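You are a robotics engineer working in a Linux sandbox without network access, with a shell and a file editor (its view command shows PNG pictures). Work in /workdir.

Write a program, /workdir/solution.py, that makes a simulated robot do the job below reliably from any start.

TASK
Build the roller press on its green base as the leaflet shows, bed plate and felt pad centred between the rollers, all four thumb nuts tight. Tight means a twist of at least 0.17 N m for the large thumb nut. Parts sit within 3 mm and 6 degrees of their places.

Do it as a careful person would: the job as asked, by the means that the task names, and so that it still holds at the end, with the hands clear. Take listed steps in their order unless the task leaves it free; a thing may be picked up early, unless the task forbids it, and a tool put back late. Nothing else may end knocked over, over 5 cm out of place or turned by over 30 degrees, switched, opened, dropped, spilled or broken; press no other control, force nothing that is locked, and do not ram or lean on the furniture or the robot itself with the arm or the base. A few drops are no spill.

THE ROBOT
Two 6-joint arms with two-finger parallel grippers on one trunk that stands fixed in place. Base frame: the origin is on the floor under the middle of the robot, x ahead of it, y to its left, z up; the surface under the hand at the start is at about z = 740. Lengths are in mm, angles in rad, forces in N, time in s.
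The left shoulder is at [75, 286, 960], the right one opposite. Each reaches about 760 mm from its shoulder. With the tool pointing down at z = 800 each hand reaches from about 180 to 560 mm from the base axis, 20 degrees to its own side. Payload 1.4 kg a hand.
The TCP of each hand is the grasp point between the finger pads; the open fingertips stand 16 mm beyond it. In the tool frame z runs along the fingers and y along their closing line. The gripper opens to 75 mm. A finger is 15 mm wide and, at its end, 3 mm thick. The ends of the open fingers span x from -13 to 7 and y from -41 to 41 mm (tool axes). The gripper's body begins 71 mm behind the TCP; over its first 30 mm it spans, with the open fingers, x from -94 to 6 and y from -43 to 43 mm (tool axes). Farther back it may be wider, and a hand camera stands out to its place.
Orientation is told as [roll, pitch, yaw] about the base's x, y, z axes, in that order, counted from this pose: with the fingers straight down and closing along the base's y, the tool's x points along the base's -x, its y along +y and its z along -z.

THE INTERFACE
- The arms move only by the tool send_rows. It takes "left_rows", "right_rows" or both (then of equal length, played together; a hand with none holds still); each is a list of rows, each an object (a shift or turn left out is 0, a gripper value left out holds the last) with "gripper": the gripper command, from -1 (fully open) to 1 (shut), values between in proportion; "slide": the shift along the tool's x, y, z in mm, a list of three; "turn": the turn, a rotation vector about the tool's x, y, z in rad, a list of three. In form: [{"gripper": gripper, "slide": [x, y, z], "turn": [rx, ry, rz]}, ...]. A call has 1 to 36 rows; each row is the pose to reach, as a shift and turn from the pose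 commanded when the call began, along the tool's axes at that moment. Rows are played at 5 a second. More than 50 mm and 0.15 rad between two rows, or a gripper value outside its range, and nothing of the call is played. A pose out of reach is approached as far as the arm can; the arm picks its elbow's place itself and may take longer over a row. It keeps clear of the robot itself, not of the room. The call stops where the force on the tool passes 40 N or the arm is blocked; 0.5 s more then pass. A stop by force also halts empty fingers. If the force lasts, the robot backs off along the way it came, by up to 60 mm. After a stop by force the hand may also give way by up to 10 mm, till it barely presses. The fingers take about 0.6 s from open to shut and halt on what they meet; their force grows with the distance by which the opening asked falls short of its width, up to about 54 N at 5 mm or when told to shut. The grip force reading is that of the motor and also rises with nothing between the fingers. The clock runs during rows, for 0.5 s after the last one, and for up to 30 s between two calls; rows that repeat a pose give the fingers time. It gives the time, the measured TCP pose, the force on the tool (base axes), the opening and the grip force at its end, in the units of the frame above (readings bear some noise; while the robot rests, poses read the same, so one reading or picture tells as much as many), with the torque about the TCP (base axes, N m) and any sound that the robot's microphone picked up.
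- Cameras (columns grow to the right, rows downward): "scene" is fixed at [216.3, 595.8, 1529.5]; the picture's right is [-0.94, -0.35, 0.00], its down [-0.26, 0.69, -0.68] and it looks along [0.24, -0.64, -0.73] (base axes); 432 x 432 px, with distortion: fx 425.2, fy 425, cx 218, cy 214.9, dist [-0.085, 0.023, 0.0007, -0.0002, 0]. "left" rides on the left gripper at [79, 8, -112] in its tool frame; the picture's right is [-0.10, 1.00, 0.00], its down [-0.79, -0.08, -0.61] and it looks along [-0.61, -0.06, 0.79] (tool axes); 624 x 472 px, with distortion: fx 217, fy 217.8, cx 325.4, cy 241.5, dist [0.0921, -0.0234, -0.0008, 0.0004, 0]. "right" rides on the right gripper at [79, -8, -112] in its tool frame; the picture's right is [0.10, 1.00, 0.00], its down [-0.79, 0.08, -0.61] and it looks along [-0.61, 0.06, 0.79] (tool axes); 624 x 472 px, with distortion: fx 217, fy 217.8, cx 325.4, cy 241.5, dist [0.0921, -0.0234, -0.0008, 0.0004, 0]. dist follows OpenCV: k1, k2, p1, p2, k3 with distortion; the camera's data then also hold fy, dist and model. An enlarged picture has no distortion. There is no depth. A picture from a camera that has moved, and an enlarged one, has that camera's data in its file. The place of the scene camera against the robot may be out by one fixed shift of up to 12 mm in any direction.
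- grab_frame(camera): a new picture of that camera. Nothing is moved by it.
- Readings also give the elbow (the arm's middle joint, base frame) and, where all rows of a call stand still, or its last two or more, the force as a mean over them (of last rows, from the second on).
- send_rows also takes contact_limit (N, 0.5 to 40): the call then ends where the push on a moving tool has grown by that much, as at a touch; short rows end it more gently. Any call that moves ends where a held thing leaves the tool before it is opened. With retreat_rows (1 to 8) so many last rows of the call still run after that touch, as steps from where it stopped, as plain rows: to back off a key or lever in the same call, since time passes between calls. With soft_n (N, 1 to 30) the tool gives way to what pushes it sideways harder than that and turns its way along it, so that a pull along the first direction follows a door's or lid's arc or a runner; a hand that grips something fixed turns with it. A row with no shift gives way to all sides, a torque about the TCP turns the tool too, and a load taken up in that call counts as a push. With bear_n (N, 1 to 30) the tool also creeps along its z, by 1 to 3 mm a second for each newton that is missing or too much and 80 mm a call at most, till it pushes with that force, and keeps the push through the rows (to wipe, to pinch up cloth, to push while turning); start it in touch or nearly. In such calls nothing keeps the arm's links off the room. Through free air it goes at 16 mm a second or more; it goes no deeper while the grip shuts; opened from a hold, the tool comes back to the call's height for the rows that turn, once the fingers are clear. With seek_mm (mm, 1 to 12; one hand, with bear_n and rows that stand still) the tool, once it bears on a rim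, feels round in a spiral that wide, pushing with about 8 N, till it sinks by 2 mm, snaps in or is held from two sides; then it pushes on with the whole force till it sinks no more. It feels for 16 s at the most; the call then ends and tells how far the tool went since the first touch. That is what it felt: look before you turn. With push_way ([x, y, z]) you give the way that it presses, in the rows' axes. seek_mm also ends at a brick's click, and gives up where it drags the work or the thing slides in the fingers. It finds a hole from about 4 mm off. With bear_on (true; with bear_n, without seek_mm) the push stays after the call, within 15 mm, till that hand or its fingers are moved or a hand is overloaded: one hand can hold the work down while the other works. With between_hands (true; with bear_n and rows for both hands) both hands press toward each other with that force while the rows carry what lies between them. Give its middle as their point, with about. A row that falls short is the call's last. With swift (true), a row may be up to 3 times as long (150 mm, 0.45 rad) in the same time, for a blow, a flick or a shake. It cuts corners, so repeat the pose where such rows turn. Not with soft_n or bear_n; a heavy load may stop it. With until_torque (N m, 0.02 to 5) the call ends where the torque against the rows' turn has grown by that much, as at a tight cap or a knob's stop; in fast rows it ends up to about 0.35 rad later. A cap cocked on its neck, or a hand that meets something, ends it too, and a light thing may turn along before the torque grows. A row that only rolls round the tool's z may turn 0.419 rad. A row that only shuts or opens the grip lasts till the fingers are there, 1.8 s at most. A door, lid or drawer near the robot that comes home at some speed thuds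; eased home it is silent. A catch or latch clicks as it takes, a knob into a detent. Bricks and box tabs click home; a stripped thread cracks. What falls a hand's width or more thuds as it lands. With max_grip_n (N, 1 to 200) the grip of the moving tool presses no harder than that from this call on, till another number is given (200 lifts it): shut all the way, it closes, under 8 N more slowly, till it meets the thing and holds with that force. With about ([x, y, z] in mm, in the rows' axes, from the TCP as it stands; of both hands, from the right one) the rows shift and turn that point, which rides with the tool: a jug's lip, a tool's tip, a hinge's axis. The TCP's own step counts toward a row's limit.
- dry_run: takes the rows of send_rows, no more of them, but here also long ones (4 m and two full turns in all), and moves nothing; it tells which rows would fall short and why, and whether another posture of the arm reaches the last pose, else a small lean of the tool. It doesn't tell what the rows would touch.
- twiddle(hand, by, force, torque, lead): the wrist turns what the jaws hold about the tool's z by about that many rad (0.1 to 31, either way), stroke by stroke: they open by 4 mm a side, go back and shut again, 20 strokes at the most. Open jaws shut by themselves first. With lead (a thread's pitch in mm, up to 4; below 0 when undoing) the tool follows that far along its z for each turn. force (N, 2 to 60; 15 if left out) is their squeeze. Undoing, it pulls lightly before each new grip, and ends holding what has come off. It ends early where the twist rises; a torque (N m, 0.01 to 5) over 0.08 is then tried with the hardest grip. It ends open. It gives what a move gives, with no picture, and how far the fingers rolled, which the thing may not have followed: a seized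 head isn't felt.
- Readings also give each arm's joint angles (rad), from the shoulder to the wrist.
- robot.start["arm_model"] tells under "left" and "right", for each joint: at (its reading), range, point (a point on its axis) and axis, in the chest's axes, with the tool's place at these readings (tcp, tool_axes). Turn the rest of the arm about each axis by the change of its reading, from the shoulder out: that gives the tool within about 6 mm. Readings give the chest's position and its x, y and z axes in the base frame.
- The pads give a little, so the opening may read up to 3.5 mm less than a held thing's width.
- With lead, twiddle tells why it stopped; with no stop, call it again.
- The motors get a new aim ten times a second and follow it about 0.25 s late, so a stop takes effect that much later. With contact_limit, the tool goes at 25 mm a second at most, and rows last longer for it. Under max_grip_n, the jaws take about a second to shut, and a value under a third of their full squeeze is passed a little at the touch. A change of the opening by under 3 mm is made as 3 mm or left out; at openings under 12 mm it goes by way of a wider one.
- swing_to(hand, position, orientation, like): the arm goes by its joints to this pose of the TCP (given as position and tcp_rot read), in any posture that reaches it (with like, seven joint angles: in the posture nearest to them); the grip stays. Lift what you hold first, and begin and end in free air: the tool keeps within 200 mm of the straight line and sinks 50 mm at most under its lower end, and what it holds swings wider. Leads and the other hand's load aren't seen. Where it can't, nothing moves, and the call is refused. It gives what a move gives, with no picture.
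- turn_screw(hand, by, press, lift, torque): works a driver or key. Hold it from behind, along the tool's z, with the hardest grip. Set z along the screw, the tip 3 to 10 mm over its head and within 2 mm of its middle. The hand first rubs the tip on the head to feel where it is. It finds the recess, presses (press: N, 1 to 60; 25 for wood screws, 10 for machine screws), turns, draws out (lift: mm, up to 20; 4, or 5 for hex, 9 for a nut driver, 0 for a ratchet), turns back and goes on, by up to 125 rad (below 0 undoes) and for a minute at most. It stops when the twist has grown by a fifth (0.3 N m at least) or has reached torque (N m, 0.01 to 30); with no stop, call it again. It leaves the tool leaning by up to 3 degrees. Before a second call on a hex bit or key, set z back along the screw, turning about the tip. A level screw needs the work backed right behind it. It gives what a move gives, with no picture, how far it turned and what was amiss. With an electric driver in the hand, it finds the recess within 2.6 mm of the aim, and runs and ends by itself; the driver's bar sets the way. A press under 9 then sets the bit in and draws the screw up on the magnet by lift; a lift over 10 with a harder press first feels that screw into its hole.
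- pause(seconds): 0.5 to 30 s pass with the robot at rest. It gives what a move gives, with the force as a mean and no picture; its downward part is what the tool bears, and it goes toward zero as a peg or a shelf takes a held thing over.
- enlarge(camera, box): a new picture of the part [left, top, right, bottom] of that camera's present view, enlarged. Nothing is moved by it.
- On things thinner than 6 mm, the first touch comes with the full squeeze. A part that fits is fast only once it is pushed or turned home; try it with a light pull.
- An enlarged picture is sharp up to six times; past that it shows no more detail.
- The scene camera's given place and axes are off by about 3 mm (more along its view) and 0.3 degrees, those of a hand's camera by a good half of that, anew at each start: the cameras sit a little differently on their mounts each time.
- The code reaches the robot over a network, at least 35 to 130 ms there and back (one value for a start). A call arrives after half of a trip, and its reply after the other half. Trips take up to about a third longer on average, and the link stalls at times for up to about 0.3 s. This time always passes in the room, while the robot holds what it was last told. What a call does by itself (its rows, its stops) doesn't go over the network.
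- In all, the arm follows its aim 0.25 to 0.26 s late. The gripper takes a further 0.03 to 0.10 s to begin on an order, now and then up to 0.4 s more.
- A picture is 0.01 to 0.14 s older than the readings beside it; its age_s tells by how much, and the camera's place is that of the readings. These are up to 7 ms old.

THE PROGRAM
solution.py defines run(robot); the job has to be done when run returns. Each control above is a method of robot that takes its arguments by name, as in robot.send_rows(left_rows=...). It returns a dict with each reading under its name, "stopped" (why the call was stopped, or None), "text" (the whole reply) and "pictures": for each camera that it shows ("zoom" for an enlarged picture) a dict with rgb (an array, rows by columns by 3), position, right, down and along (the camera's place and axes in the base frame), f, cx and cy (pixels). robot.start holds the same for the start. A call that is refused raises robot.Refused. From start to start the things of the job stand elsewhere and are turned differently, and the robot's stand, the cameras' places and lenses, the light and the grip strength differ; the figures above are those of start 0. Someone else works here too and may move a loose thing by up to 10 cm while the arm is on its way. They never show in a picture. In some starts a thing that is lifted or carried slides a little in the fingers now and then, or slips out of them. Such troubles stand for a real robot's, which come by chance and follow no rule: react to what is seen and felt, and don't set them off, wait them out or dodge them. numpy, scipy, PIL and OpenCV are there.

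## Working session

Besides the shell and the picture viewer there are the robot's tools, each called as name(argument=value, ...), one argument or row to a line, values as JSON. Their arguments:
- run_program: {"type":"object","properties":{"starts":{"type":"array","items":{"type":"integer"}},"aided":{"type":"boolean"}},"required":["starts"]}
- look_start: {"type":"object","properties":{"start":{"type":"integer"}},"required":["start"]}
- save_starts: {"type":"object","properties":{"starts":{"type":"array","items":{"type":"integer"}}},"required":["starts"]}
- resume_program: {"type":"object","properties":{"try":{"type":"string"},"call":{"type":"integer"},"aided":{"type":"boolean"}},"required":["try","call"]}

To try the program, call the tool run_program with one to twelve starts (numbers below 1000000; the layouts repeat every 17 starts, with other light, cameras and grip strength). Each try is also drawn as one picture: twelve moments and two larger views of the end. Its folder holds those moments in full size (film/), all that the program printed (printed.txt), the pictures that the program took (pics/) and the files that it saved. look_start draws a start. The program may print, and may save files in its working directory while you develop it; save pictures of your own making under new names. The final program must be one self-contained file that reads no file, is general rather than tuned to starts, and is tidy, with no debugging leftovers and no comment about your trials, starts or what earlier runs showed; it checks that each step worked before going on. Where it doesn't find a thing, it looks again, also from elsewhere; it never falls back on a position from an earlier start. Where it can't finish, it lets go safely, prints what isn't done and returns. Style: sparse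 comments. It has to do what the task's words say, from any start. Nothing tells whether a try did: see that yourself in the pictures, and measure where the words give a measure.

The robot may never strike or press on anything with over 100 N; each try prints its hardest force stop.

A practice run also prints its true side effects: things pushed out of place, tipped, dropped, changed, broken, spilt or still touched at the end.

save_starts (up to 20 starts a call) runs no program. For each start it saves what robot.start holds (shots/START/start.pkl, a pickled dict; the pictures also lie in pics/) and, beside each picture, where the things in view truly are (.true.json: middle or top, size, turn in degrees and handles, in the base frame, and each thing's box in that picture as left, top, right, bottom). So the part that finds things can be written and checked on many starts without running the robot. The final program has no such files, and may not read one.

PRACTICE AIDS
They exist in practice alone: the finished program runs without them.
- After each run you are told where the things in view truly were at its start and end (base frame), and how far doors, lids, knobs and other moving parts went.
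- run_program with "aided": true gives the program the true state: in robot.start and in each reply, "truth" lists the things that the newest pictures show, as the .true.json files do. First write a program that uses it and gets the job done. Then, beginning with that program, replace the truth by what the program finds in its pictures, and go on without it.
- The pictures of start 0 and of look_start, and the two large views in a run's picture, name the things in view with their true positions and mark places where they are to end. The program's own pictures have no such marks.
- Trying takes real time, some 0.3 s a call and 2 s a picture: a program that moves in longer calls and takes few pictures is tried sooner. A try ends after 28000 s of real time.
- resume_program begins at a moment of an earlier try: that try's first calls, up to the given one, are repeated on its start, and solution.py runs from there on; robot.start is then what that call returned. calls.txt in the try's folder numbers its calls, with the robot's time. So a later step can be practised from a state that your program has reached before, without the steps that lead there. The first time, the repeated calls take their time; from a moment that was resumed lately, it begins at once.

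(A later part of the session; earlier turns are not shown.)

```bash
cd /workdir; ls; wc -l src/*.py *.py; cat build.sh; cat src/a_geometry.py src/b_kinematics.py
```

```text
__pycache__
build.sh
c1.py
c2.py
c3.py
c4.py
c5.py
c6.py
d1.py
d2.py
d3.py
data.py
dev.py
devl.py
g1.py
g2.py
kin.py
kin2.py
lg
mont.py
off.py
pics
plot.py
press.py
r1.py
runs
s1.py
s2.py
s3.py
s4.py
s5.py
shapefit.py
shots
solution.py
src
start0
t1.py
t2.py
t3.py
t4.py
t5.py
tmp
vis.py
   193 src/a_geometry.py
    55 src/b_kinematics.py
   179 src/c_vision.py
   232 src/d_models.py
   300 src/e_arm.py
   147 src/f_planner.py
   153 src/g_finding.py
   188 src/h_builder.py
    22 c1.py
    19 c2.py
     9 c3.py
    10 c4.py
    19 c5.py
    17 c6.py
    10 d1.py
    18 d2.py
    31 d3.py
    19 data.py
    43 dev.py
   130 devl.py
    29 g1.py
     6 g2.py
    34 kin.py
    16 kin2.py
    15 mont.py
    24 off.py
     7 plot.py
  1447 press.py
    27 r1.py
    26 s1.py
    13 s2.py
     9 s3.py
    13 s4.py
    14 s5.py
    26 shapefit.py
    22 solution.py
    33 t1.py
    25 t2.py
    25 t3.py
    25 t4.py
    11 t5.py
   142 vis.py
  3783 total
#!/bin/sh
cat /workdir/src/*.py > /workdir/press.py
"""Builds the roller press. Lengths are in mm, angles in rad, poses are 4 x 4 matrices."""
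import itertools

import cv2
import numpy as np
from scipy.spatial import ConvexHull
from scipy.spatial.transform import Rotation

inv, norm, PI = np.linalg.inv, np.linalg.norm, np.pi
X, Y, Z = 0, 1, 2
AXES = np.eye(3)


def show(*a): pass


def check(*a): pass


def note(*words):
    with open('log.txt', 'a') as f:
        print(*words, file=f)


class Trouble(Exception):
    """A step did not come off."""


# ---------------------------------------------------------------- geometry

def turn(axis, angle):
    angle = np.asarray(angle, float)
    T = np.zeros(angle.shape + (4, 4))
    i, j = (axis + 1) % 3, (axis + 2) % 3
    T[..., axis, axis] = T[..., 3, 3] = 1
    T[..., i, i] = T[..., j, j] = np.cos(angle)
    T[..., j, i] = np.sin(angle)
    T[..., i, j] = -T[..., j, i]
    return T


def shift(x=0., y=0., z=0.):
    p = np.stack(np.broadcast_arrays(x, y, z), -1)
    T = np.zeros(p.shape[:-1] + (4, 4)) + np.eye(4)
    T[..., :3, 3] = p
    return T


def frame(R, p=(0, 0, 0)):
    T = shift(*p)
    T[:3, :3] = R
    return T


def to_pose(v):
    """Pose from a shift and a rotation vector."""
    v = np.asarray(v, float)
    T = shift(v[..., 0], v[..., 1], v[..., 2])
    T[..., :3, :3] = Rotation.from_rotvec(v[..., 3:].reshape(-1, 3).copy()).as_matrix().reshape(v.shape[:-1] + (3, 3))
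    return T


def to_vector(T):
    w = Rotation.from_matrix(T[..., :3, :3].reshape(-1, 3, 3)).as_rotvec()
    return np.concatenate([T[..., :3, 3], w.reshape(T.shape[:-2] + (3,))], -1)


def carry(T, P):
    P = np.asarray(P, float)
    return P @ np.swapaxes(T[..., :3, :3], -1, -2) + (T[..., None, :3, 3] if P.ndim > 1 else T[..., :3, 3])


def unit(v):
    return v / np.maximum(norm(v, axis=-1, keepdims=True), 1e-9)


def heading(T, axis=X):
    return np.arctan2(T[..., 1, axis], T[..., 0, axis])


def between(A, B, t):
    return A @ to_pose(np.multiply.outer(t, to_vector(inv(A) @ B)))


class Shape:
    """A union of boxes, rods and convex hulls, with the edges that a camera may see."""

    def __init__(self):
        self.boxes, self.rods, self.hulls = [], [], []
        self.lines, self.rings, self.flanks = [], [], []

    def box(self, lo, hi):
        lo, hi = np.array(lo, float), np.array(hi, float)
        self.boxes.append((lo, hi))
        for k in range(3):
            i, j = (k + 1) % 3, (k + 2) % 3
            for a, b in itertools.product((lo[i], hi[i]), (lo[j], hi[j])):
                p, q = lo.copy(), hi.copy()
                p[i] = q[i] = a
                p[j] = q[j] = b
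                self.lines.append((p, q))
        return self

    def slab(self, lo, hi, r):
        """A box whose upper and upright edges are rounded."""
        lo, hi = np.array(lo, float), np.array(hi, float)
        for k in range(3):
            inset = r * (1 - AXES[k])
            self.boxes.append((lo + inset, hi - inset))
            i, j = (k + 1) % 3, (k + 2) % 3
            for a, b in itertools.product((lo[i] + r, hi[i] - r), (lo[j] + r, hi[j] - r)):
                c = a * AXES[i] + b * AXES[j]
                if k == Z or c[Z] > lo[Z] + 1.01 * r:
                    self.flanks.append((k, c + (lo[k] + r) * AXES[k], c + (hi[k] - r) * AXES[k], r))
        return self

    def ring(self, axis, centre, r):
        self.rings.append((axis, np.array(centre, float), r))
        return self

    def rod(self, axis, centre, a, b, r, ends=(True, True)):
        p, q = np.array(centre, float), np.array(centre, float)
        p[axis], q[axis] = a, b
        self.rods.append((axis, p, q, r))
        self.flanks.append((axis, p, q, r))
        for seen, c in zip(ends, (p, q)):
            if seen:
                self.ring(axis, c, r)
        return self

    def hull(self, points):
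        self.hulls.append(np.unique(ConvexHull(points).equations.round(5), axis=0))
        return self

    def outline(self, eye, step):
        """Points on the edges and on the flanks' outlines, and the edges' directions there."""
        segments, P, D = list(self.lines), [], []
        for k, p, q, r in self.flanks:
            e = (eye - p) * (1 - AXES[k])
            c = r / max(norm(e), 1e-6)
            if c < 0.95:
                e = unit(e)
                w = np.sqrt(1 - c * c) * np.array([-e[(k + 2) % 3], e[(k + 1) % 3]]) @ AXES[[(k + 1) % 3, (k + 2) % 3]]
                segments += [(p + r * (c * e + s * w), q + r * (c * e + s * w)) for s in (1, -1)]
        for p, q in segments:
            n = max(1, round(norm(q - p) / step))
            P.append(p + np.outer((np.arange(n) + .5) / n, q - p))
            D.append(np.tile(unit(q - p), (n, 1)))
        for k, c, r in self.rings:
            t = np.linspace(0, 2 * PI, max(10, int(2 * PI * r / step)), endpoint=False)
            plane = AXES[[(k + 1) % 3, (k + 2) % 3]]
            P.append(c + r * np.c_[np.cos(t), np.sin(t)] @ plane)
            D.append(np.c_[-np.sin(t), np.cos(t)] @ plane)
        return np.concatenate(P), np.concatenate(D)

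    def hides(self, eye, P, grow=-0.25):
        d = P - eye
        d = np.where(np.abs(d) < 1e-9, 1e-9, d)
        spans = []
        for lo, hi in self.boxes:
            a, b = (lo - grow - eye) / d, (hi + grow - eye) / d
            spans.append((np.minimum(a, b).max(1), np.maximum(a, b).min(1)))
        for k, p, q, r in self.rods:
            e, f = (eye - p) * (1 - AXES[k]), d * (1 - AXES[k])
            A, B = (f * f).sum(1), f @ e
            root = np.sqrt(np.maximum(B * B - A * (e @ e - (r + grow) ** 2), 0))
            a, b = (p[k] - grow - eye[k]) / d[:, k], (q[k] + grow - eye[k]) / d[:, k]
            spans.append((np.maximum((-B - root) / A, np.minimum(a, b)), np.minimum((root - B) / A, np.maximum(a, b))))
        for planes in self.hulls:
            slope = d @ planes[:, :3].T + 1e-12
            t = (grow - planes[:, :3] @ eye - planes[:, 3]) / slope
            spans.append((np.where(slope < 0, t, -9).max(1), np.where(slope > 0, t, 9).min(1)))
        return np.any([(a < b) & (a < 1) & (b > 0) for a, b in spans], 0)

    def cloud(self, step=3.5):
        """Balls (x, y, z, radius) that stand for the shape in a test for collisions."""
        runs = [(p, q, 0) for p, q in self.lines] + [(p + r * AXES[k], q - r * AXES[k], r) for k, p, q, r in self.flanks
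                                                     if q[k] - p[k] > 2 * r]
        balls = [np.linspace(np.r_[p, r], np.r_[q, r], int(norm(q - p) / step) + 2) for p, q, r in runs]
        for k, c, r in self.rings:
            t = np.linspace(0, 2 * PI, int(2 * PI * r / step) + 1, endpoint=False)
            balls.append(np.c_[c + r * np.c_[np.cos(t), np.sin(t)] @ AXES[[(k + 1) % 3, (k + 2) % 3]], 0 * t])
        return np.concatenate(balls)

    def distance(self, P):
        gaps = [np.abs(P - (lo + hi) / 2) - (hi - lo) / 2 for lo, hi in self.boxes]
        for k, p, q, r in self.rods:
            e = P - (p + q) / 2
            gaps.append(np.stack([np.hypot(e[..., (k + 1) % 3], e[..., (k + 2) % 3]) - r,
                                  np.abs(e[..., k]) - (q[k] - p[k]) / 2], -1))
        return np.min([norm(np.maximum(g, 0), axis=-1) + np.minimum(g.max(-1), 0) for g in gaps], 0)


# ---------------------------------------------------------------- kinematics
# Joints: azimuth, shoulder, elbow, wrist pitch, wrist yaw, roll. Both arms are alike in these terms.

JOINT_AXES = (Z, Y, Y, Y, X, Z)
LINKS = shift(*np.array([[20, 0, 0], [0, 0, 264], [-60, 0, 245], [0, 0, 74], [0, 0, 0], [44, 0, 166.35]]).T)
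LOW = np.array([-2.3, -1.53, 0.36, -1.53, -1.53, -2.05])
HIGH = np.array([2.3, 2.05, 3.05, 1.53, 1.53, 2.05])
DOWN = np.diag([-1., 1, -1, 1])


def chain(q):
    """The frames of the six joints and of the tool, from the foot of the arm."""
    T, frames = np.eye(4), []
    for i, axis in enumerate(JOINT_AXES):
        T = T @ turn(axis, q[..., i])
        frames.append(T)
        T = T @ LINKS[i]
    return frames + [T]


def joints(T):
    """The joint angles for a tool pose; a pose out of reach gives an elbow below its range."""
    wrist = T[..., :3, 3] - T[..., :3, :3] @ LINKS[5, :3, 3]
    azimuth = np.arctan2(wrist[..., Y], wrist[..., X])
    M = turn(Z, -azimuth) @ T
    pitch = np.arctan2(M[..., 0, 2], M[..., 2, 2]) % (2 * PI)
    r = np.hypot(wrist[..., X], wrist[..., Y]) - LINKS[0, X, 3] - LINKS[3, Z, 3] * np.sin(pitch)
    z = wrist[..., Z] - LINKS[3, Z, 3] * np.cos(pitch)
    upper, fore, bend = LINKS[1, Z, 3], norm(LINKS[2, :3, 3]), np.arctan2(-LINKS[2, X, 3], LINKS[2, Z, 3])
    e = np.arccos(np.clip((r * r + z * z - upper ** 2 - fore ** 2) / (2 * upper * fore), -1, 1))
    shoulder = np.arctan2(r, z) - np.arctan2(fore * np.sin(e), upper + fore * np.cos(e))
    return np.stack([azimuth, shoulder, e + bend, pitch - shoulder - e - bend,
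                     -np.arcsin(np.clip(M[..., 1, 2], -1, 1)), np.arctan2(M[..., 1, 0], M[..., 1, 1])], -1)


def jacobian(frames, point=None):
    """Motion of a point of the tool and turn of the tool (rows) for each joint (columns)."""
    point = frames[6][..., :3, 3] if point is None else point
    axes = [F[..., :3, k] for F, k in zip(frames, JOINT_AXES)]
    return np.stack([np.concatenate([np.cross(a, point - F[..., :3, 3]), a], -1) for a, F in zip(axes, frames)], -1)


def own_weight(q):
    """The torques (N m) that the arm's weight puts on its joints."""
    F = chain(q)
    at = [f[..., :3, 3] for f in F]
    masses = ((2, (at[1] + at[2]) / 2, 1.2), (3, (at[2] + at[3]) / 2, 1.0), (4, at[4], 0.45), (5, at[5], 0.4),
              (6, carry(F[6], [-35, 0, -90]), 0.7))
    return sum(-9.81e-3 * kg * jacobian(F, c)[..., Z, :] * (np.arange(6) < n) for n, c, kg in masses)


def slack(q):
    return np.minimum(q - LOW, HIGH - q).min(-1)
```

```bash
cd /workdir; cat src/c_vision.py src/d_models.py
```

```text
# ---------------------------------------------------------------- pictures

class View:
    """An undistorted picture with the place of its camera and the things that block its sight."""

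    def __init__(self, picture, pose, blockers=(), wood=None):
        self.rgb, self.pose, self.blockers, self.wood = picture['rgb'], pose, list(blockers), wood
        self.f, self.centre = picture['f'], np.array([picture['cx'], picture['cy']])
        self.size = np.array(self.rgb.shape[1::-1])
        self.tone = np.sqrt(self.rgb.astype(np.float32) + 4)
        smooth = cv2.GaussianBlur(self.tone, (0, 0), 0.9)
        self.gx, self.gy = cv2.Scharr(smooth, -1, 1, 0) / 32, cv2.Scharr(smooth, -1, 0, 1) / 32
        self.noise = float(np.median(norm(self.gx[::3, ::3], axis=2))) + 0.01
        self.maps = {}

    @property
    def eye(self):
        return self.pose[:3, 3]

    def pixels(self, P):
        return self.centre + self.f * P[..., :2] / np.maximum(P[..., 2:], 1)

    def project(self, P):
        return self.pixels(carry(inv(self.pose), P))

    def inside(self, uv, margin=3):
        return ((uv > margin) & (uv < self.size - 1 - margin)).all(-1)

    def tints(self, rgb):
        """Redness, yellowness and brightness as against the board's wood."""
        r, g, b = np.moveaxis(np.log((rgb + 4) / (self.wood + 4)), -1, 0)
        return np.stack([r - g, g - b, g], -1)

    def colours(self, P, others=()):
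        """The picture's colours at a grid of points; not a number where these are out of sight."""
        flat = P.reshape(-1, 3)
        uv = self.project(flat).astype(np.float32)
        seen = self.inside(uv, 1) & (self.rgb.max(2) > 0)[tuple(np.clip(uv.round().astype(int), 0, self.size - 1).T[::-1])]
        seen[seen] = self.free(flat[seen], others)
        rgb = cv2.remap(self.rgb.astype(np.float32), uv.reshape(P.shape[:2] + (2,)), None, cv2.INTER_LINEAR)
        return np.where(seen.reshape(P.shape[:2] + (1,)), rgb, np.nan)

    def free(self, P, others=()):
        seen = np.ones(len(P), bool)
        for shape, T, grow in self.blockers + list(others):
            back = inv(T)
            seen &= ~shape.hides(carry(back, self.eye), carry(back, P), grow)
        return seen

    def edges(self, shape, T, others=(), spacing=5):
        """The visible edge points of a shape: own coordinates, pixels, normals in the picture, weights."""
        eye = carry(inv(T), self.eye)
        P, D = shape.outline(eye, max(1., spacing * norm(eye) / self.f))
        M = inv(self.pose) @ T
        C, D = carry(M, P), D @ M[:3, :3].T
        uv = self.pixels(C)
        t = D[:, :2] - (uv - self.centre) / self.f * D[:, 2:]
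        weight = norm(t, axis=1)
        keep = np.flatnonzero((C[:, 2] > 15) & (weight > 0.15) & self.inside(uv))
        keep = keep[~shape.hides(eye, P[keep]) & self.free(carry(T, P[keep]), others)]
        t = unit(t[keep])
        return P[keep], uv[keep], np.c_[-t[:, 1], t[:, 0]], np.minimum(1, weight[keep])

    def match(self, uv, normal, spread):
        """How far along each normal the likeliest edge lies, and how clear it is."""
        reach = int(2 * spread + 1.5)
        steps = np.arange(-reach - 1, reach + 2)
        along = np.c_[normal[:, 1], -normal[:, 0]]
        gx = gy = 0
        for side in (-1.5, 0, 1.5):
            at = ((uv + side * along)[:, None] + steps[:, None] * normal[:, None]).astype(np.float32)
            gx = gx + cv2.remap(self.gx, at, None, cv2.INTER_LINEAR) / 3
            gy = gy + cv2.remap(self.gy, at, None, cv2.INTER_LINEAR) / 3
        across, askew = (norm(gx * n[:, 0, None, None] + gy * n[:, 1, None, None], axis=2) for n in (normal, along))
        a, b, c = across[:, :-2], across[:, 1:-1], across[:, 2:]
        clear = np.maximum(b - 1.5 * askew[:, 1:-1] - self.noise, 0) * ((b >= a) & (b > c))
        clear /= clear + 4 * self.noise
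        offset = steps[1:-1] + np.clip(0.5 * (a - c) / np.minimum(a - 2 * b + c, -1e-9), -1, 1)
        best = np.arange(len(uv)), (clear * np.sqrt(b) * np.exp(-0.5 * (steps[1:-1] / spread) ** 2)).argmax(1)
        return offset[best], clear[best]

    def edge_maps(self, blur):
        """Edge strength for twelve directions."""
        if blur not in self.maps:
            smooth = cv2.GaussianBlur(self.tone, (0, 0), max(0.9, 0.4 * blur))
            gx, gy = cv2.Scharr(smooth, -1, 1, 0) / 32, cv2.Scharr(smooth, -1, 0, 1) / 32
            xx, yy, xy = (cv2.transform(a * b, np.ones((1, 3))) for a, b in ((gx, gx), (gy, gy), (gx, gy)))
            floor, maps = float(np.median(np.sqrt(xx + yy)[::3, ::3])) + 0.01, []
            for k in range(12):
                c, s = float(np.cos(k * PI / 12)), float(np.sin(k * PI / 12))
                across = np.maximum(xx * (c * c) + yy * (s * s) + xy * (2 * c * s), 0)
                e = np.maximum(np.sqrt(across) - 2 * np.sqrt(np.maximum(xx + yy - across, 0)) - floor, 0)
                maps.append(cv2.GaussianBlur(e / (e + 4 * floor), (0, 0), blur / 2))
            self.maps[blur] = np.array(maps)
        return self.maps[blur]

    def slide(self, uv, normal, reach, blur, tinted=None):
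        """The shift in the picture that lays these edge points best on edges, and its score.
        tinted: points within the outline, and a map of where the colour suits them."""
        way = np.round(np.arctan2(normal[:, 1], normal[:, 0]) * 12 / PI).astype(int) % 12
        steps = np.arange(-(reach // blur), reach // blur + 1) * blur

        def cells(points):
            u, v = (np.clip(np.round(points[:, k, None] + steps).astype(int), 0, self.size[k] - 1) for k in (0, 1))
            return v[:, :, None], u[:, None, :]

        score = self.edge_maps(blur)[(way[:, None, None],) + cells(uv)].mean(0)
        if tinted:
            score = score * (0.3 + tinted[1][cells(tinted[0])].mean(0))
        i, j = np.unravel_index(score.argmax(), score.shape)
        return score[i, j], steps[[j, i]]


class Fit:
    """The pose of a shape, fitted to the edges in some views. doubt: how far it may stray, in its own axes."""

    def __init__(self, views, shape, T, doubt=None, others=(), spreads=(8, 5, 3, 2, 1.5, 1.2), guess=None):
        first, self.score, self.count, self.info = T if guess is None else guess, 0., 0, np.eye(6) * 1e-4
        hold = np.diag(np.full(6, 1e-4) if doubt is None else 1 / np.square(doubt))
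        for spread in spreads:
            seen = []
            for view in views:
                P, uv, n, w = view.edges(shape, T, others)
                if len(P) > 3:
                    offset, clear = view.match(uv, n, spread)
                    seen.append((view, P, n, (n * uv).sum(1) + offset, clear, w))
            for k in range(3 if seen else 0):
                self.info, pull, hits, total = np.zeros((6, 6)), np.zeros(6), 0, 0
                for view, P, n, goal, clear, w in seen:
                    M = inv(view.pose) @ T
                    C = carry(M, P)
                    miss = goal - (n * view.pixels(C)).sum(1)
                    a = np.c_[n, -(n * C[:, :2]).sum(1) / C[:, 2]] * view.f / C[:, 2:] @ M[:3, :3]
                    J = np.c_[a, np.cross(P, a)]
                    trust = w * clear / (1 + (miss / (0.6 * spread * 0.8 ** k)) ** 2) ** 2
                    self.info += J.T @ (J * trust[:, None])
                    pull += J.T @ (trust * miss)
                    hits, total = hits + w @ (np.minimum(1, 2 * clear) * (np.abs(miss) < 1.2)), total + w.sum()
                self.score, self.count = hits / total, total
                T = T @ to_pose(np.linalg.solve(self.info + hold, pull + hold @ to_vector(inv(T) @ first)))
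        self.pose = T


def sweep(view, shape, T, reach, roll, others=(), keep=3):
    """Poses that fit best when the camera's aim is off by up to reach (px) and roll."""
    P, uv, n, _ = view.edges(shape, T, others, 9)
    if len(P) < 12:
        return []
    middle, found = carry(T, P.mean(0)), []
    sight, distance = unit(middle - view.eye), norm(middle - view.eye)
    span = norm(uv - uv.mean(0), axis=1).max()
    blur = int(np.clip(reach / 14, 2, 7))
    step = 1.5 * blur / span
    for angle in np.arange(-int(roll / step), int(roll / step) + 1) * step:
        for scale in (1 - step, 1, 1 + step) if roll > 0.05 else (1,):
            about = shift(*(view.eye + sight * distance * scale)) @ to_pose(np.r_[0, 0, 0, angle * sight])
            U = about @ shift(*-middle) @ T
            moved = view.project(carry(U, P))
            score, d = view.slide(moved, n, int(reach), blur)
            a, b = (unit(view.pose[:3, :3] @ np.r_[moved.mean(0) + e - view.centre, view.f]) for e in (0, d))
            found.append((score, shift(*view.eye) @ to_pose(np.r_[0, 0, 0, np.cross(a, b)]) @ shift(*-view.eye) @ U))
    return [U for _, U in sorted(found, key=lambda f: -f[0])[:keep]]


def search(view, shape, poses, reach, others=(), keep=3, core=None, suits=None):
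    """The best of these poses, each shifted level by up to reach (mm) to where it fits the picture."""
    found = []
    for T in poses:
        P, uv, n, _ = view.edges(shape, T, others, 7)
        if len(P) >= 8:
            middle = carry(T, P.mean(0))
            pixels = reach * view.f / norm(middle - view.eye)
            tinted = None if core is None else (view.project(carry(T, core)), suits)
            score, d = view.slide(uv, n, int(pixels), int(np.clip(pixels / 10, 2, 5)), tinted)
            ray = view.pose[:3, :3] @ np.r_[view.project(middle) + d - view.centre, view.f]
            found.append((score, shift(*(view.eye + ray * (middle - view.eye)[Z] / ray[Z] - middle)) @ T))
    return [U for _, U in sorted(found, key=lambda f: -f[0])[:keep]]


# ---------------------------------------------------------------- the press and the hand

TABLE, BOARD = 740., 749.
PLATE_TOP, STUD_TOP = 14., 118.4
STUDS = [(x, y) for y in (42, -42) for x in (26, -26)]


def base_shape():
    shape = Shape().slab([-105, -58, 0], [105, 58, PLATE_TOP], 2.8)
    for x in (72, -72):
        shape.box([x - 4.8, -34.6, PLATE_TOP], [x + 4.8, 34.6, 54.25])
        for y in (29.3, -34.6):
            shape.box([x - 4.8, y, 54.25], [x + 4.8, y + 5.3, 60.15])
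    for x, y in STUDS:
        shape.rod(Z, [x, y, 0], PLATE_TOP, STUD_TOP - 1, 3.85, (True, False)).ring(Z, [x, y, STUD_TOP], 2.9)
    return shape


def block(length, width, height):
    half = np.array([length, width, height]) / 2
    return Shape().box(-half, half)


def bar_shape(height, notch, hole):
    top, floor = height / 2, height / 2 - notch
    half = [(36, -top), (36, top)] + [(7, top), (5.5, top - 1.5), (5.5, floor + 2.5), (3, floor)] * (notch > 0)
    side, shape = half + [(-x, z) for x, z in half[::-1]], Shape()
    for (x, z), (u, w) in zip(side, side[1:] + side[:1]):
        shape.lines += [(np.array(p, float), np.array(q, float)) for p, q in
                        (((x, 7, z), (u, 7, w)), ((x, -7, z), (u, -7, w)), ((x, -7, z), (x, 7, z)))]
    shape.boxes = [(np.array([a, -7., -top]), np.array([b, 7., c])) for a, b, c in
                   ((-36, 36, floor), (-36, -7, top), (7, 36, top), (-36, -5.5, top - 1.5), (5.5, 36, top - 1.5))
                   [:5 if notch else 1]]
    for x, z in itertools.product((26, -26), (top, -top)):
        shape.ring(Z, [x, 0, z], hole)
    return shape


def sleeve_shape(radius, height, hole):
    top = height / 2
    return Shape().rod(Z, [0, 0, 0], -top, top, radius).ring(Z, [0, 0, top], hole).ring(Z, [0, 0, -top], hole)


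def roller_shape(*steps):
    shape = Shape().rod(X, [0, 0, 0], -32.8, 32.8, 15)
    for a, b, r in steps:
        shape.rod(X, [0, 0, 0], a, b, r).rod(X, [0, 0, 0], -b, -a, r)
    return shape


# Cuts through a finger: z, x from and to, inner and outer face beyond half the opening.
FINGER = np.array([(15.5, -7, 6.3, 0, 2.8), (-12, -31, 6.6, 1.8, 7.5), (-38, -55, 7, 3.4, 18), (-55, -94, 7, 4.5, 24.5),
                   (-66, -94, 7, 4.5, 24.5)])
BODY = (Shape().box([-94, -43, -92], [7, 43, -65]).rod(Z, [-44, 0, 0], -275, -92, 34)
        .box([-20, -15, -130], [80, 15, -118]).box([70, -22, -138], [101, 22, -105]))
BODY_CORNERS = np.array([c for lo, hi in BODY.boxes for c in itertools.product(*zip(lo, hi))])


def hand_shape(width):
    shape = Shape().box([-94, -43, -92], [6, 43, -65]).rod(Z, [-44, 0, 0], -170, -92, 29)
    for side in (1, -1):
        for pair in zip(FINGER, FINGER[1:]):
            shape.hull([(x, side * (width / 2 + y), z) for z, a, b, c, d in pair for x in (a, b) for y in (c, d)])
    return shape


FINGER_POINTS = np.array([(x, side * y, z) for z, a, b, c, d in np.vstack([np.linspace(*FINGER[:2], 3), FINGER[2:4]])
                          for x in (a, b) for y in (c + 1e-3, d) for side in (1, -1)])


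def hand_points(width):
    return np.vstack([FINGER_POINTS + np.sign(FINGER_POINTS) * [0, width / 2, 0], BODY_CORNERS])


def hand_gap(P, width):
    """The distance from points in the tool's frame to the hand."""
    x, y, z = P[..., X], np.abs(P[..., Y]) - width / 2, P[..., Z]
    back, front, inner, outer = (np.interp(-z, -FINGER[:, 0], c) for c in FINGER[:, 1:].T)
    g = np.stack([np.maximum(0.74 * (back - x), x - front), np.maximum(inner - y, 0.95 * (y - outer)),
                  np.maximum(z - FINGER[0, 0], FINGER[-1, 0] - z)], -1)
    return np.minimum(norm(np.maximum(g, 0), axis=-1) + np.minimum(g.max(-1), 0), BODY.distance(P))


HAND_CORNERS = np.array([(x, y, z) for y in (-45, 45) for x, z in ((0, 16), (-94, -60), (100, -100), (-80, -170))])


# The least and most redness, yellowness and brightness of the materials.
GREEN, WOOD = [(-2, -1, -4), (-.33, 0, 0)], [(-.07, -.11, -2), (.1, .11, 1)]
DARK, STEEL = [(-.26, -.5, -5), (-.06, -.2, -.45)], [(-.22, -.4, -3), (-.05, -.17, 1)]
GOLD, CRIMSON, CREAM = [(-.2, .15, -4), (.4, 3, 1)], [(.22, -.4, -4), (2, .3, 1)], [(-.16, -.24, -3), (0, -.04, 1)]


def likeness(tints, colour):
    return np.clip(np.minimum(tints - colour[0], colour[1] - tints) / [.05, .06, .2] + 0.5, 0, 1).min(-1)


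class Kind:
    """A sort of part. rests: how it may lie; faces: where the fingers may take it."""

    def __init__(self, name, colour, shape, mass=0., twins=(np.eye(4),), rests=(np.eye(4),), faces=(), squeeze=200):
        self.name, self.colour, self.shape, self.mass, self.squeeze = name, np.array(colour), shape, mass, squeeze
        self.cloud, self.twins, self.detail = shape.cloud(), np.array(twins), 5
        self.radius = (norm(self.cloud[:, :3], axis=1) + self.cloud[:, 3]).max()
        lo, hi = (self.cloud[:, :3] - self.cloud[:, 3:]).min(0), (self.cloud[:, :3] + self.cloud[:, 3:]).max(0)
        self.corners, self.half = np.array(list(itertools.product(*zip(lo, hi)))), (hi - lo) / 2
        P = np.random.default_rng(0).uniform(lo, hi, (2000, 3))
        self.core = P[shape.distance(P) < -1.2][:40]
        self.rests = [shift(0, 0, np.abs(R[Z, :3]) @ self.half) @ R for R in rests]
        if faces:
            self.grasps, self.widths, self.risks = (np.concatenate(c) for c in zip(*(self.pinches(*f) for f in faces)))

    def pinches(self, closing, half, spots, depths, risk):
        """Tool poses round a face. closing turns the tool's y onto the face's normal."""
        half, found = np.array(half, float), []
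        pad = np.array([(x, 0, z) for z in range(14, -2, -2) for x in np.arange(5, 0.87 * z - 20, -2)])
        for angle, spot, depth in itertools.product(np.radians(np.arange(0, 360, 10)), spots, depths):
            R = closing @ turn(Y, angle)
            way = np.where(np.abs(R[:3, Z]) < 1e-6, 1e-9, R[:3, Z])
            entry = ((half + np.sign(way) * spot) / np.abs(way)).min()
            G = shift(*(spot + way * (depth - entry - FINGER[0, 0]))) @ R
            P = carry(G, pad)
            P = P[(np.abs(P) <= half).all(1)]
            width = 2 * np.abs(closing[:3, Y]) @ half
            if len(P) >= 10:
                C = carry(inv(G), self.cloud[:, :3])
                if BODY.distance(C).min() > 8 and (hand_gap(C, width + 2) - self.cloud[:, 3]).min() > 0:
                    spread = norm(P - P.mean(0), axis=1).mean()
                    found.append((G, width, risk + 12 / len(P) + (0.1 + 0.5 * self.mass) * norm(P.mean(0)) / spread))
        return [np.array(c) for c in zip(*found)]


def along(axis, *places):
    return np.outer(places, AXES[axis])


def bar(name, colour, height, notch, hole, mass):
    half = (36, 7, height / 2)
    twins = [R @ S for R in HALF_TURN for S in (np.eye(4), turn(X, PI))[:1 if notch else 2]]
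    faces = [(np.eye(4), half, along(X, -28, -18, -9, 0, 9, 18, 28), (7, 10, 14), 0),
             (turn(Z, PI / 2), half, along(Z, 0), (7, 10, 14), 3)]
    faces += [(turn(X, s * PI / 2), half, along(X, -22, 22), (8, 12), 0) for s in (1, -1)[:2 if notch else 1]]
    rests = [np.eye(4), turn(X, PI / 2), turn(Y, PI / 2)] + [turn(X, PI)] * (notch > 0)
    return Kind(name, colour, bar_shape(height, notch, hole), mass, twins, rests, faces)


def round_twins(axis, count):
    return [R @ S for R in turn(axis, np.arange(count) * 2 * PI / count) for S in (np.eye(4), turn(Y, PI))]


def sleeve(name, colour, radius, height, hole, mass):
    faces = [(np.eye(4), (3, radius, height / 2), along(Z, 0, height / 2 - 6), (8, 12), 0)]
    return Kind(name, colour, sleeve_shape(radius, height, hole), mass, round_twins(Z, 24), [np.eye(4), turn(Y, PI / 2)], faces)


def roller(name, mass, *steps):
    faces = [(np.eye(4), (33, 15, 2.5), along(X, *range(-28, 29, 7)), (8, 11), 0)]
    return Kind(name, STEEL, roller_shape(*steps), mass, round_twins(X, 36), faces=faces)


def sheet(name, colour, size, mass, squeeze):
    spots = along(X, *np.arange(-56, 57, 7))
    return Kind(name, colour, block(*size), mass, HALF_TURN, squeeze=squeeze,
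                faces=[(np.eye(4), np.array(size) / 2, spots, (size[Z], size[Z] + 4), 0)])


HALF_TURN = [np.eye(4), turn(Z, PI)]
BASE = Kind('green press base', GREEN, base_shape(), 2.3, HALF_TURN)
BLACK = bar('black saddle', DARK, 32, 11, 4.35, 0.06)
BRASS = bar('brass saddle', GOLD, 20, 12.5, 4.35, 0.1)
RED = bar('red bar', CRIMSON, 10, 0, 4.6, 0.03)
SPACER = sleeve('white spacer', CREAM, 7.5, 24, 4.5, 0.01)
NUT = sleeve('large thumb nut', GOLD, 11.6, 14, 4.25, 0.04)
NUT.shape = Shape().rod(Z, [0, 0, 0], -4, 7, 11.6).ring(Z, [0, 0, 7], 4.25)
NUT.detail = 2.1
DRIVE = roller('drive roller', 0.4, (33, 52, 5), (52, 64, 21.6))
PLAIN = roller('plain steel roller', 0.35, (33, 49, 5))
PLATE = sheet('press bed plate', STEEL, (190, 56, 8), 0.3, 200)
FELT = sheet('hard felt pad', CREAM, (120, 54, 4), 0.01, 8)
KINDS = [BASE, BLACK, BRASS, RED, SPACER, NUT, DRIVE, PLAIN, PLATE, FELT]
PROPPED = [DRIVE, PLAIN, PLATE, FELT]

# The leaflet's steps: each part and its place on the base.
STEPS = ([(BLACK, shift(0, y, 30)) for y in (42, -42)] + [(DRIVE, shift(0, 0, 40) @ turn(Z, PI / 2))]
         + [(PLATE, shift(0, 0, 59)), (FELT, shift(0, 0, 65))] + [(SPACER, shift(x, y, 58)) for x, y in STUDS]
         + [(BRASS, shift(0, y, 80)) for y in (42, -42)] + [(PLAIN, shift(0, 0, 82.5) @ turn(Z, PI / 2))]
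         + [(RED, shift(0, y, 95)) for y in (42, -42)] + [(NUT, shift(x, y, 107)) for x, y in STUDS])


class Thing:
    def __init__(self, kind, pose, flat=False):
        self.kind, self.pose, self.flat = kind, pose, flat


class Bench:
    """What stands on the table. board: its outline as middle, heading and half sizes."""

    def __init__(self, things, board, half):
        self.things, self.board, self.half, self.clutter = things, board, half, 0

    def inward(self, P):
        return (self.half - np.abs(carry(inv(self.board), P)[..., :2])).min(-1)

    def ground(self, P):
        return np.where(self.inward(P) > -2, BOARD, TABLE) + self.clutter

    def headroom(self, T, width):
        """How far the hand stays above the ground; the fingertips may come nearer than the rest."""
        points = hand_points(width)
        H = carry(T, points)
        return (H[..., Z] - self.ground(H) + np.clip(0.2 * points[:, Z] + 3, 0, 6)).min(-1)

    def clearance(self, T, width, skip=()):
        return np.minimum(self.headroom(T, width), clearance(T, width, [t for t in self.things if t not in skip]))


def clearance(T, width, things, enough=30.):
    """How far the hand stays from the things, for a row of tool poses."""
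    H, back, gap = carry(T, hand_points(width)), inv(T), np.full(len(T), float(enough))
    if things:
        apart = hand_gap(carry(back, [t.pose[:3, 3] for t in things]), width) - [t.kind.radius for t in things]
    for k, thing in enumerate(things):
        near, cloud = np.flatnonzero(apart[:, k] < gap), thing.kind.cloud
        if len(near):
            P = carry(back[near] @ thing.pose, cloud[:, :3])
            i, j = np.nonzero(np.maximum(P[..., Z] - 16, np.abs(P[..., Y]) - 62) - cloud[:, 3] < enough)
            np.minimum.at(gap, near[i], hand_gap(P[i, j], width) - cloud[j, 3])
            P = carry(inv(thing.pose), H[near])
            i, j = np.nonzero(((P > thing.kind.corners[0] - enough) & (P < thing.kind.corners[-1] + enough)).all(-1))
            np.minimum.at(gap, near[i], thing.kind.shape.distance(P[i, j]))
    return gap
```

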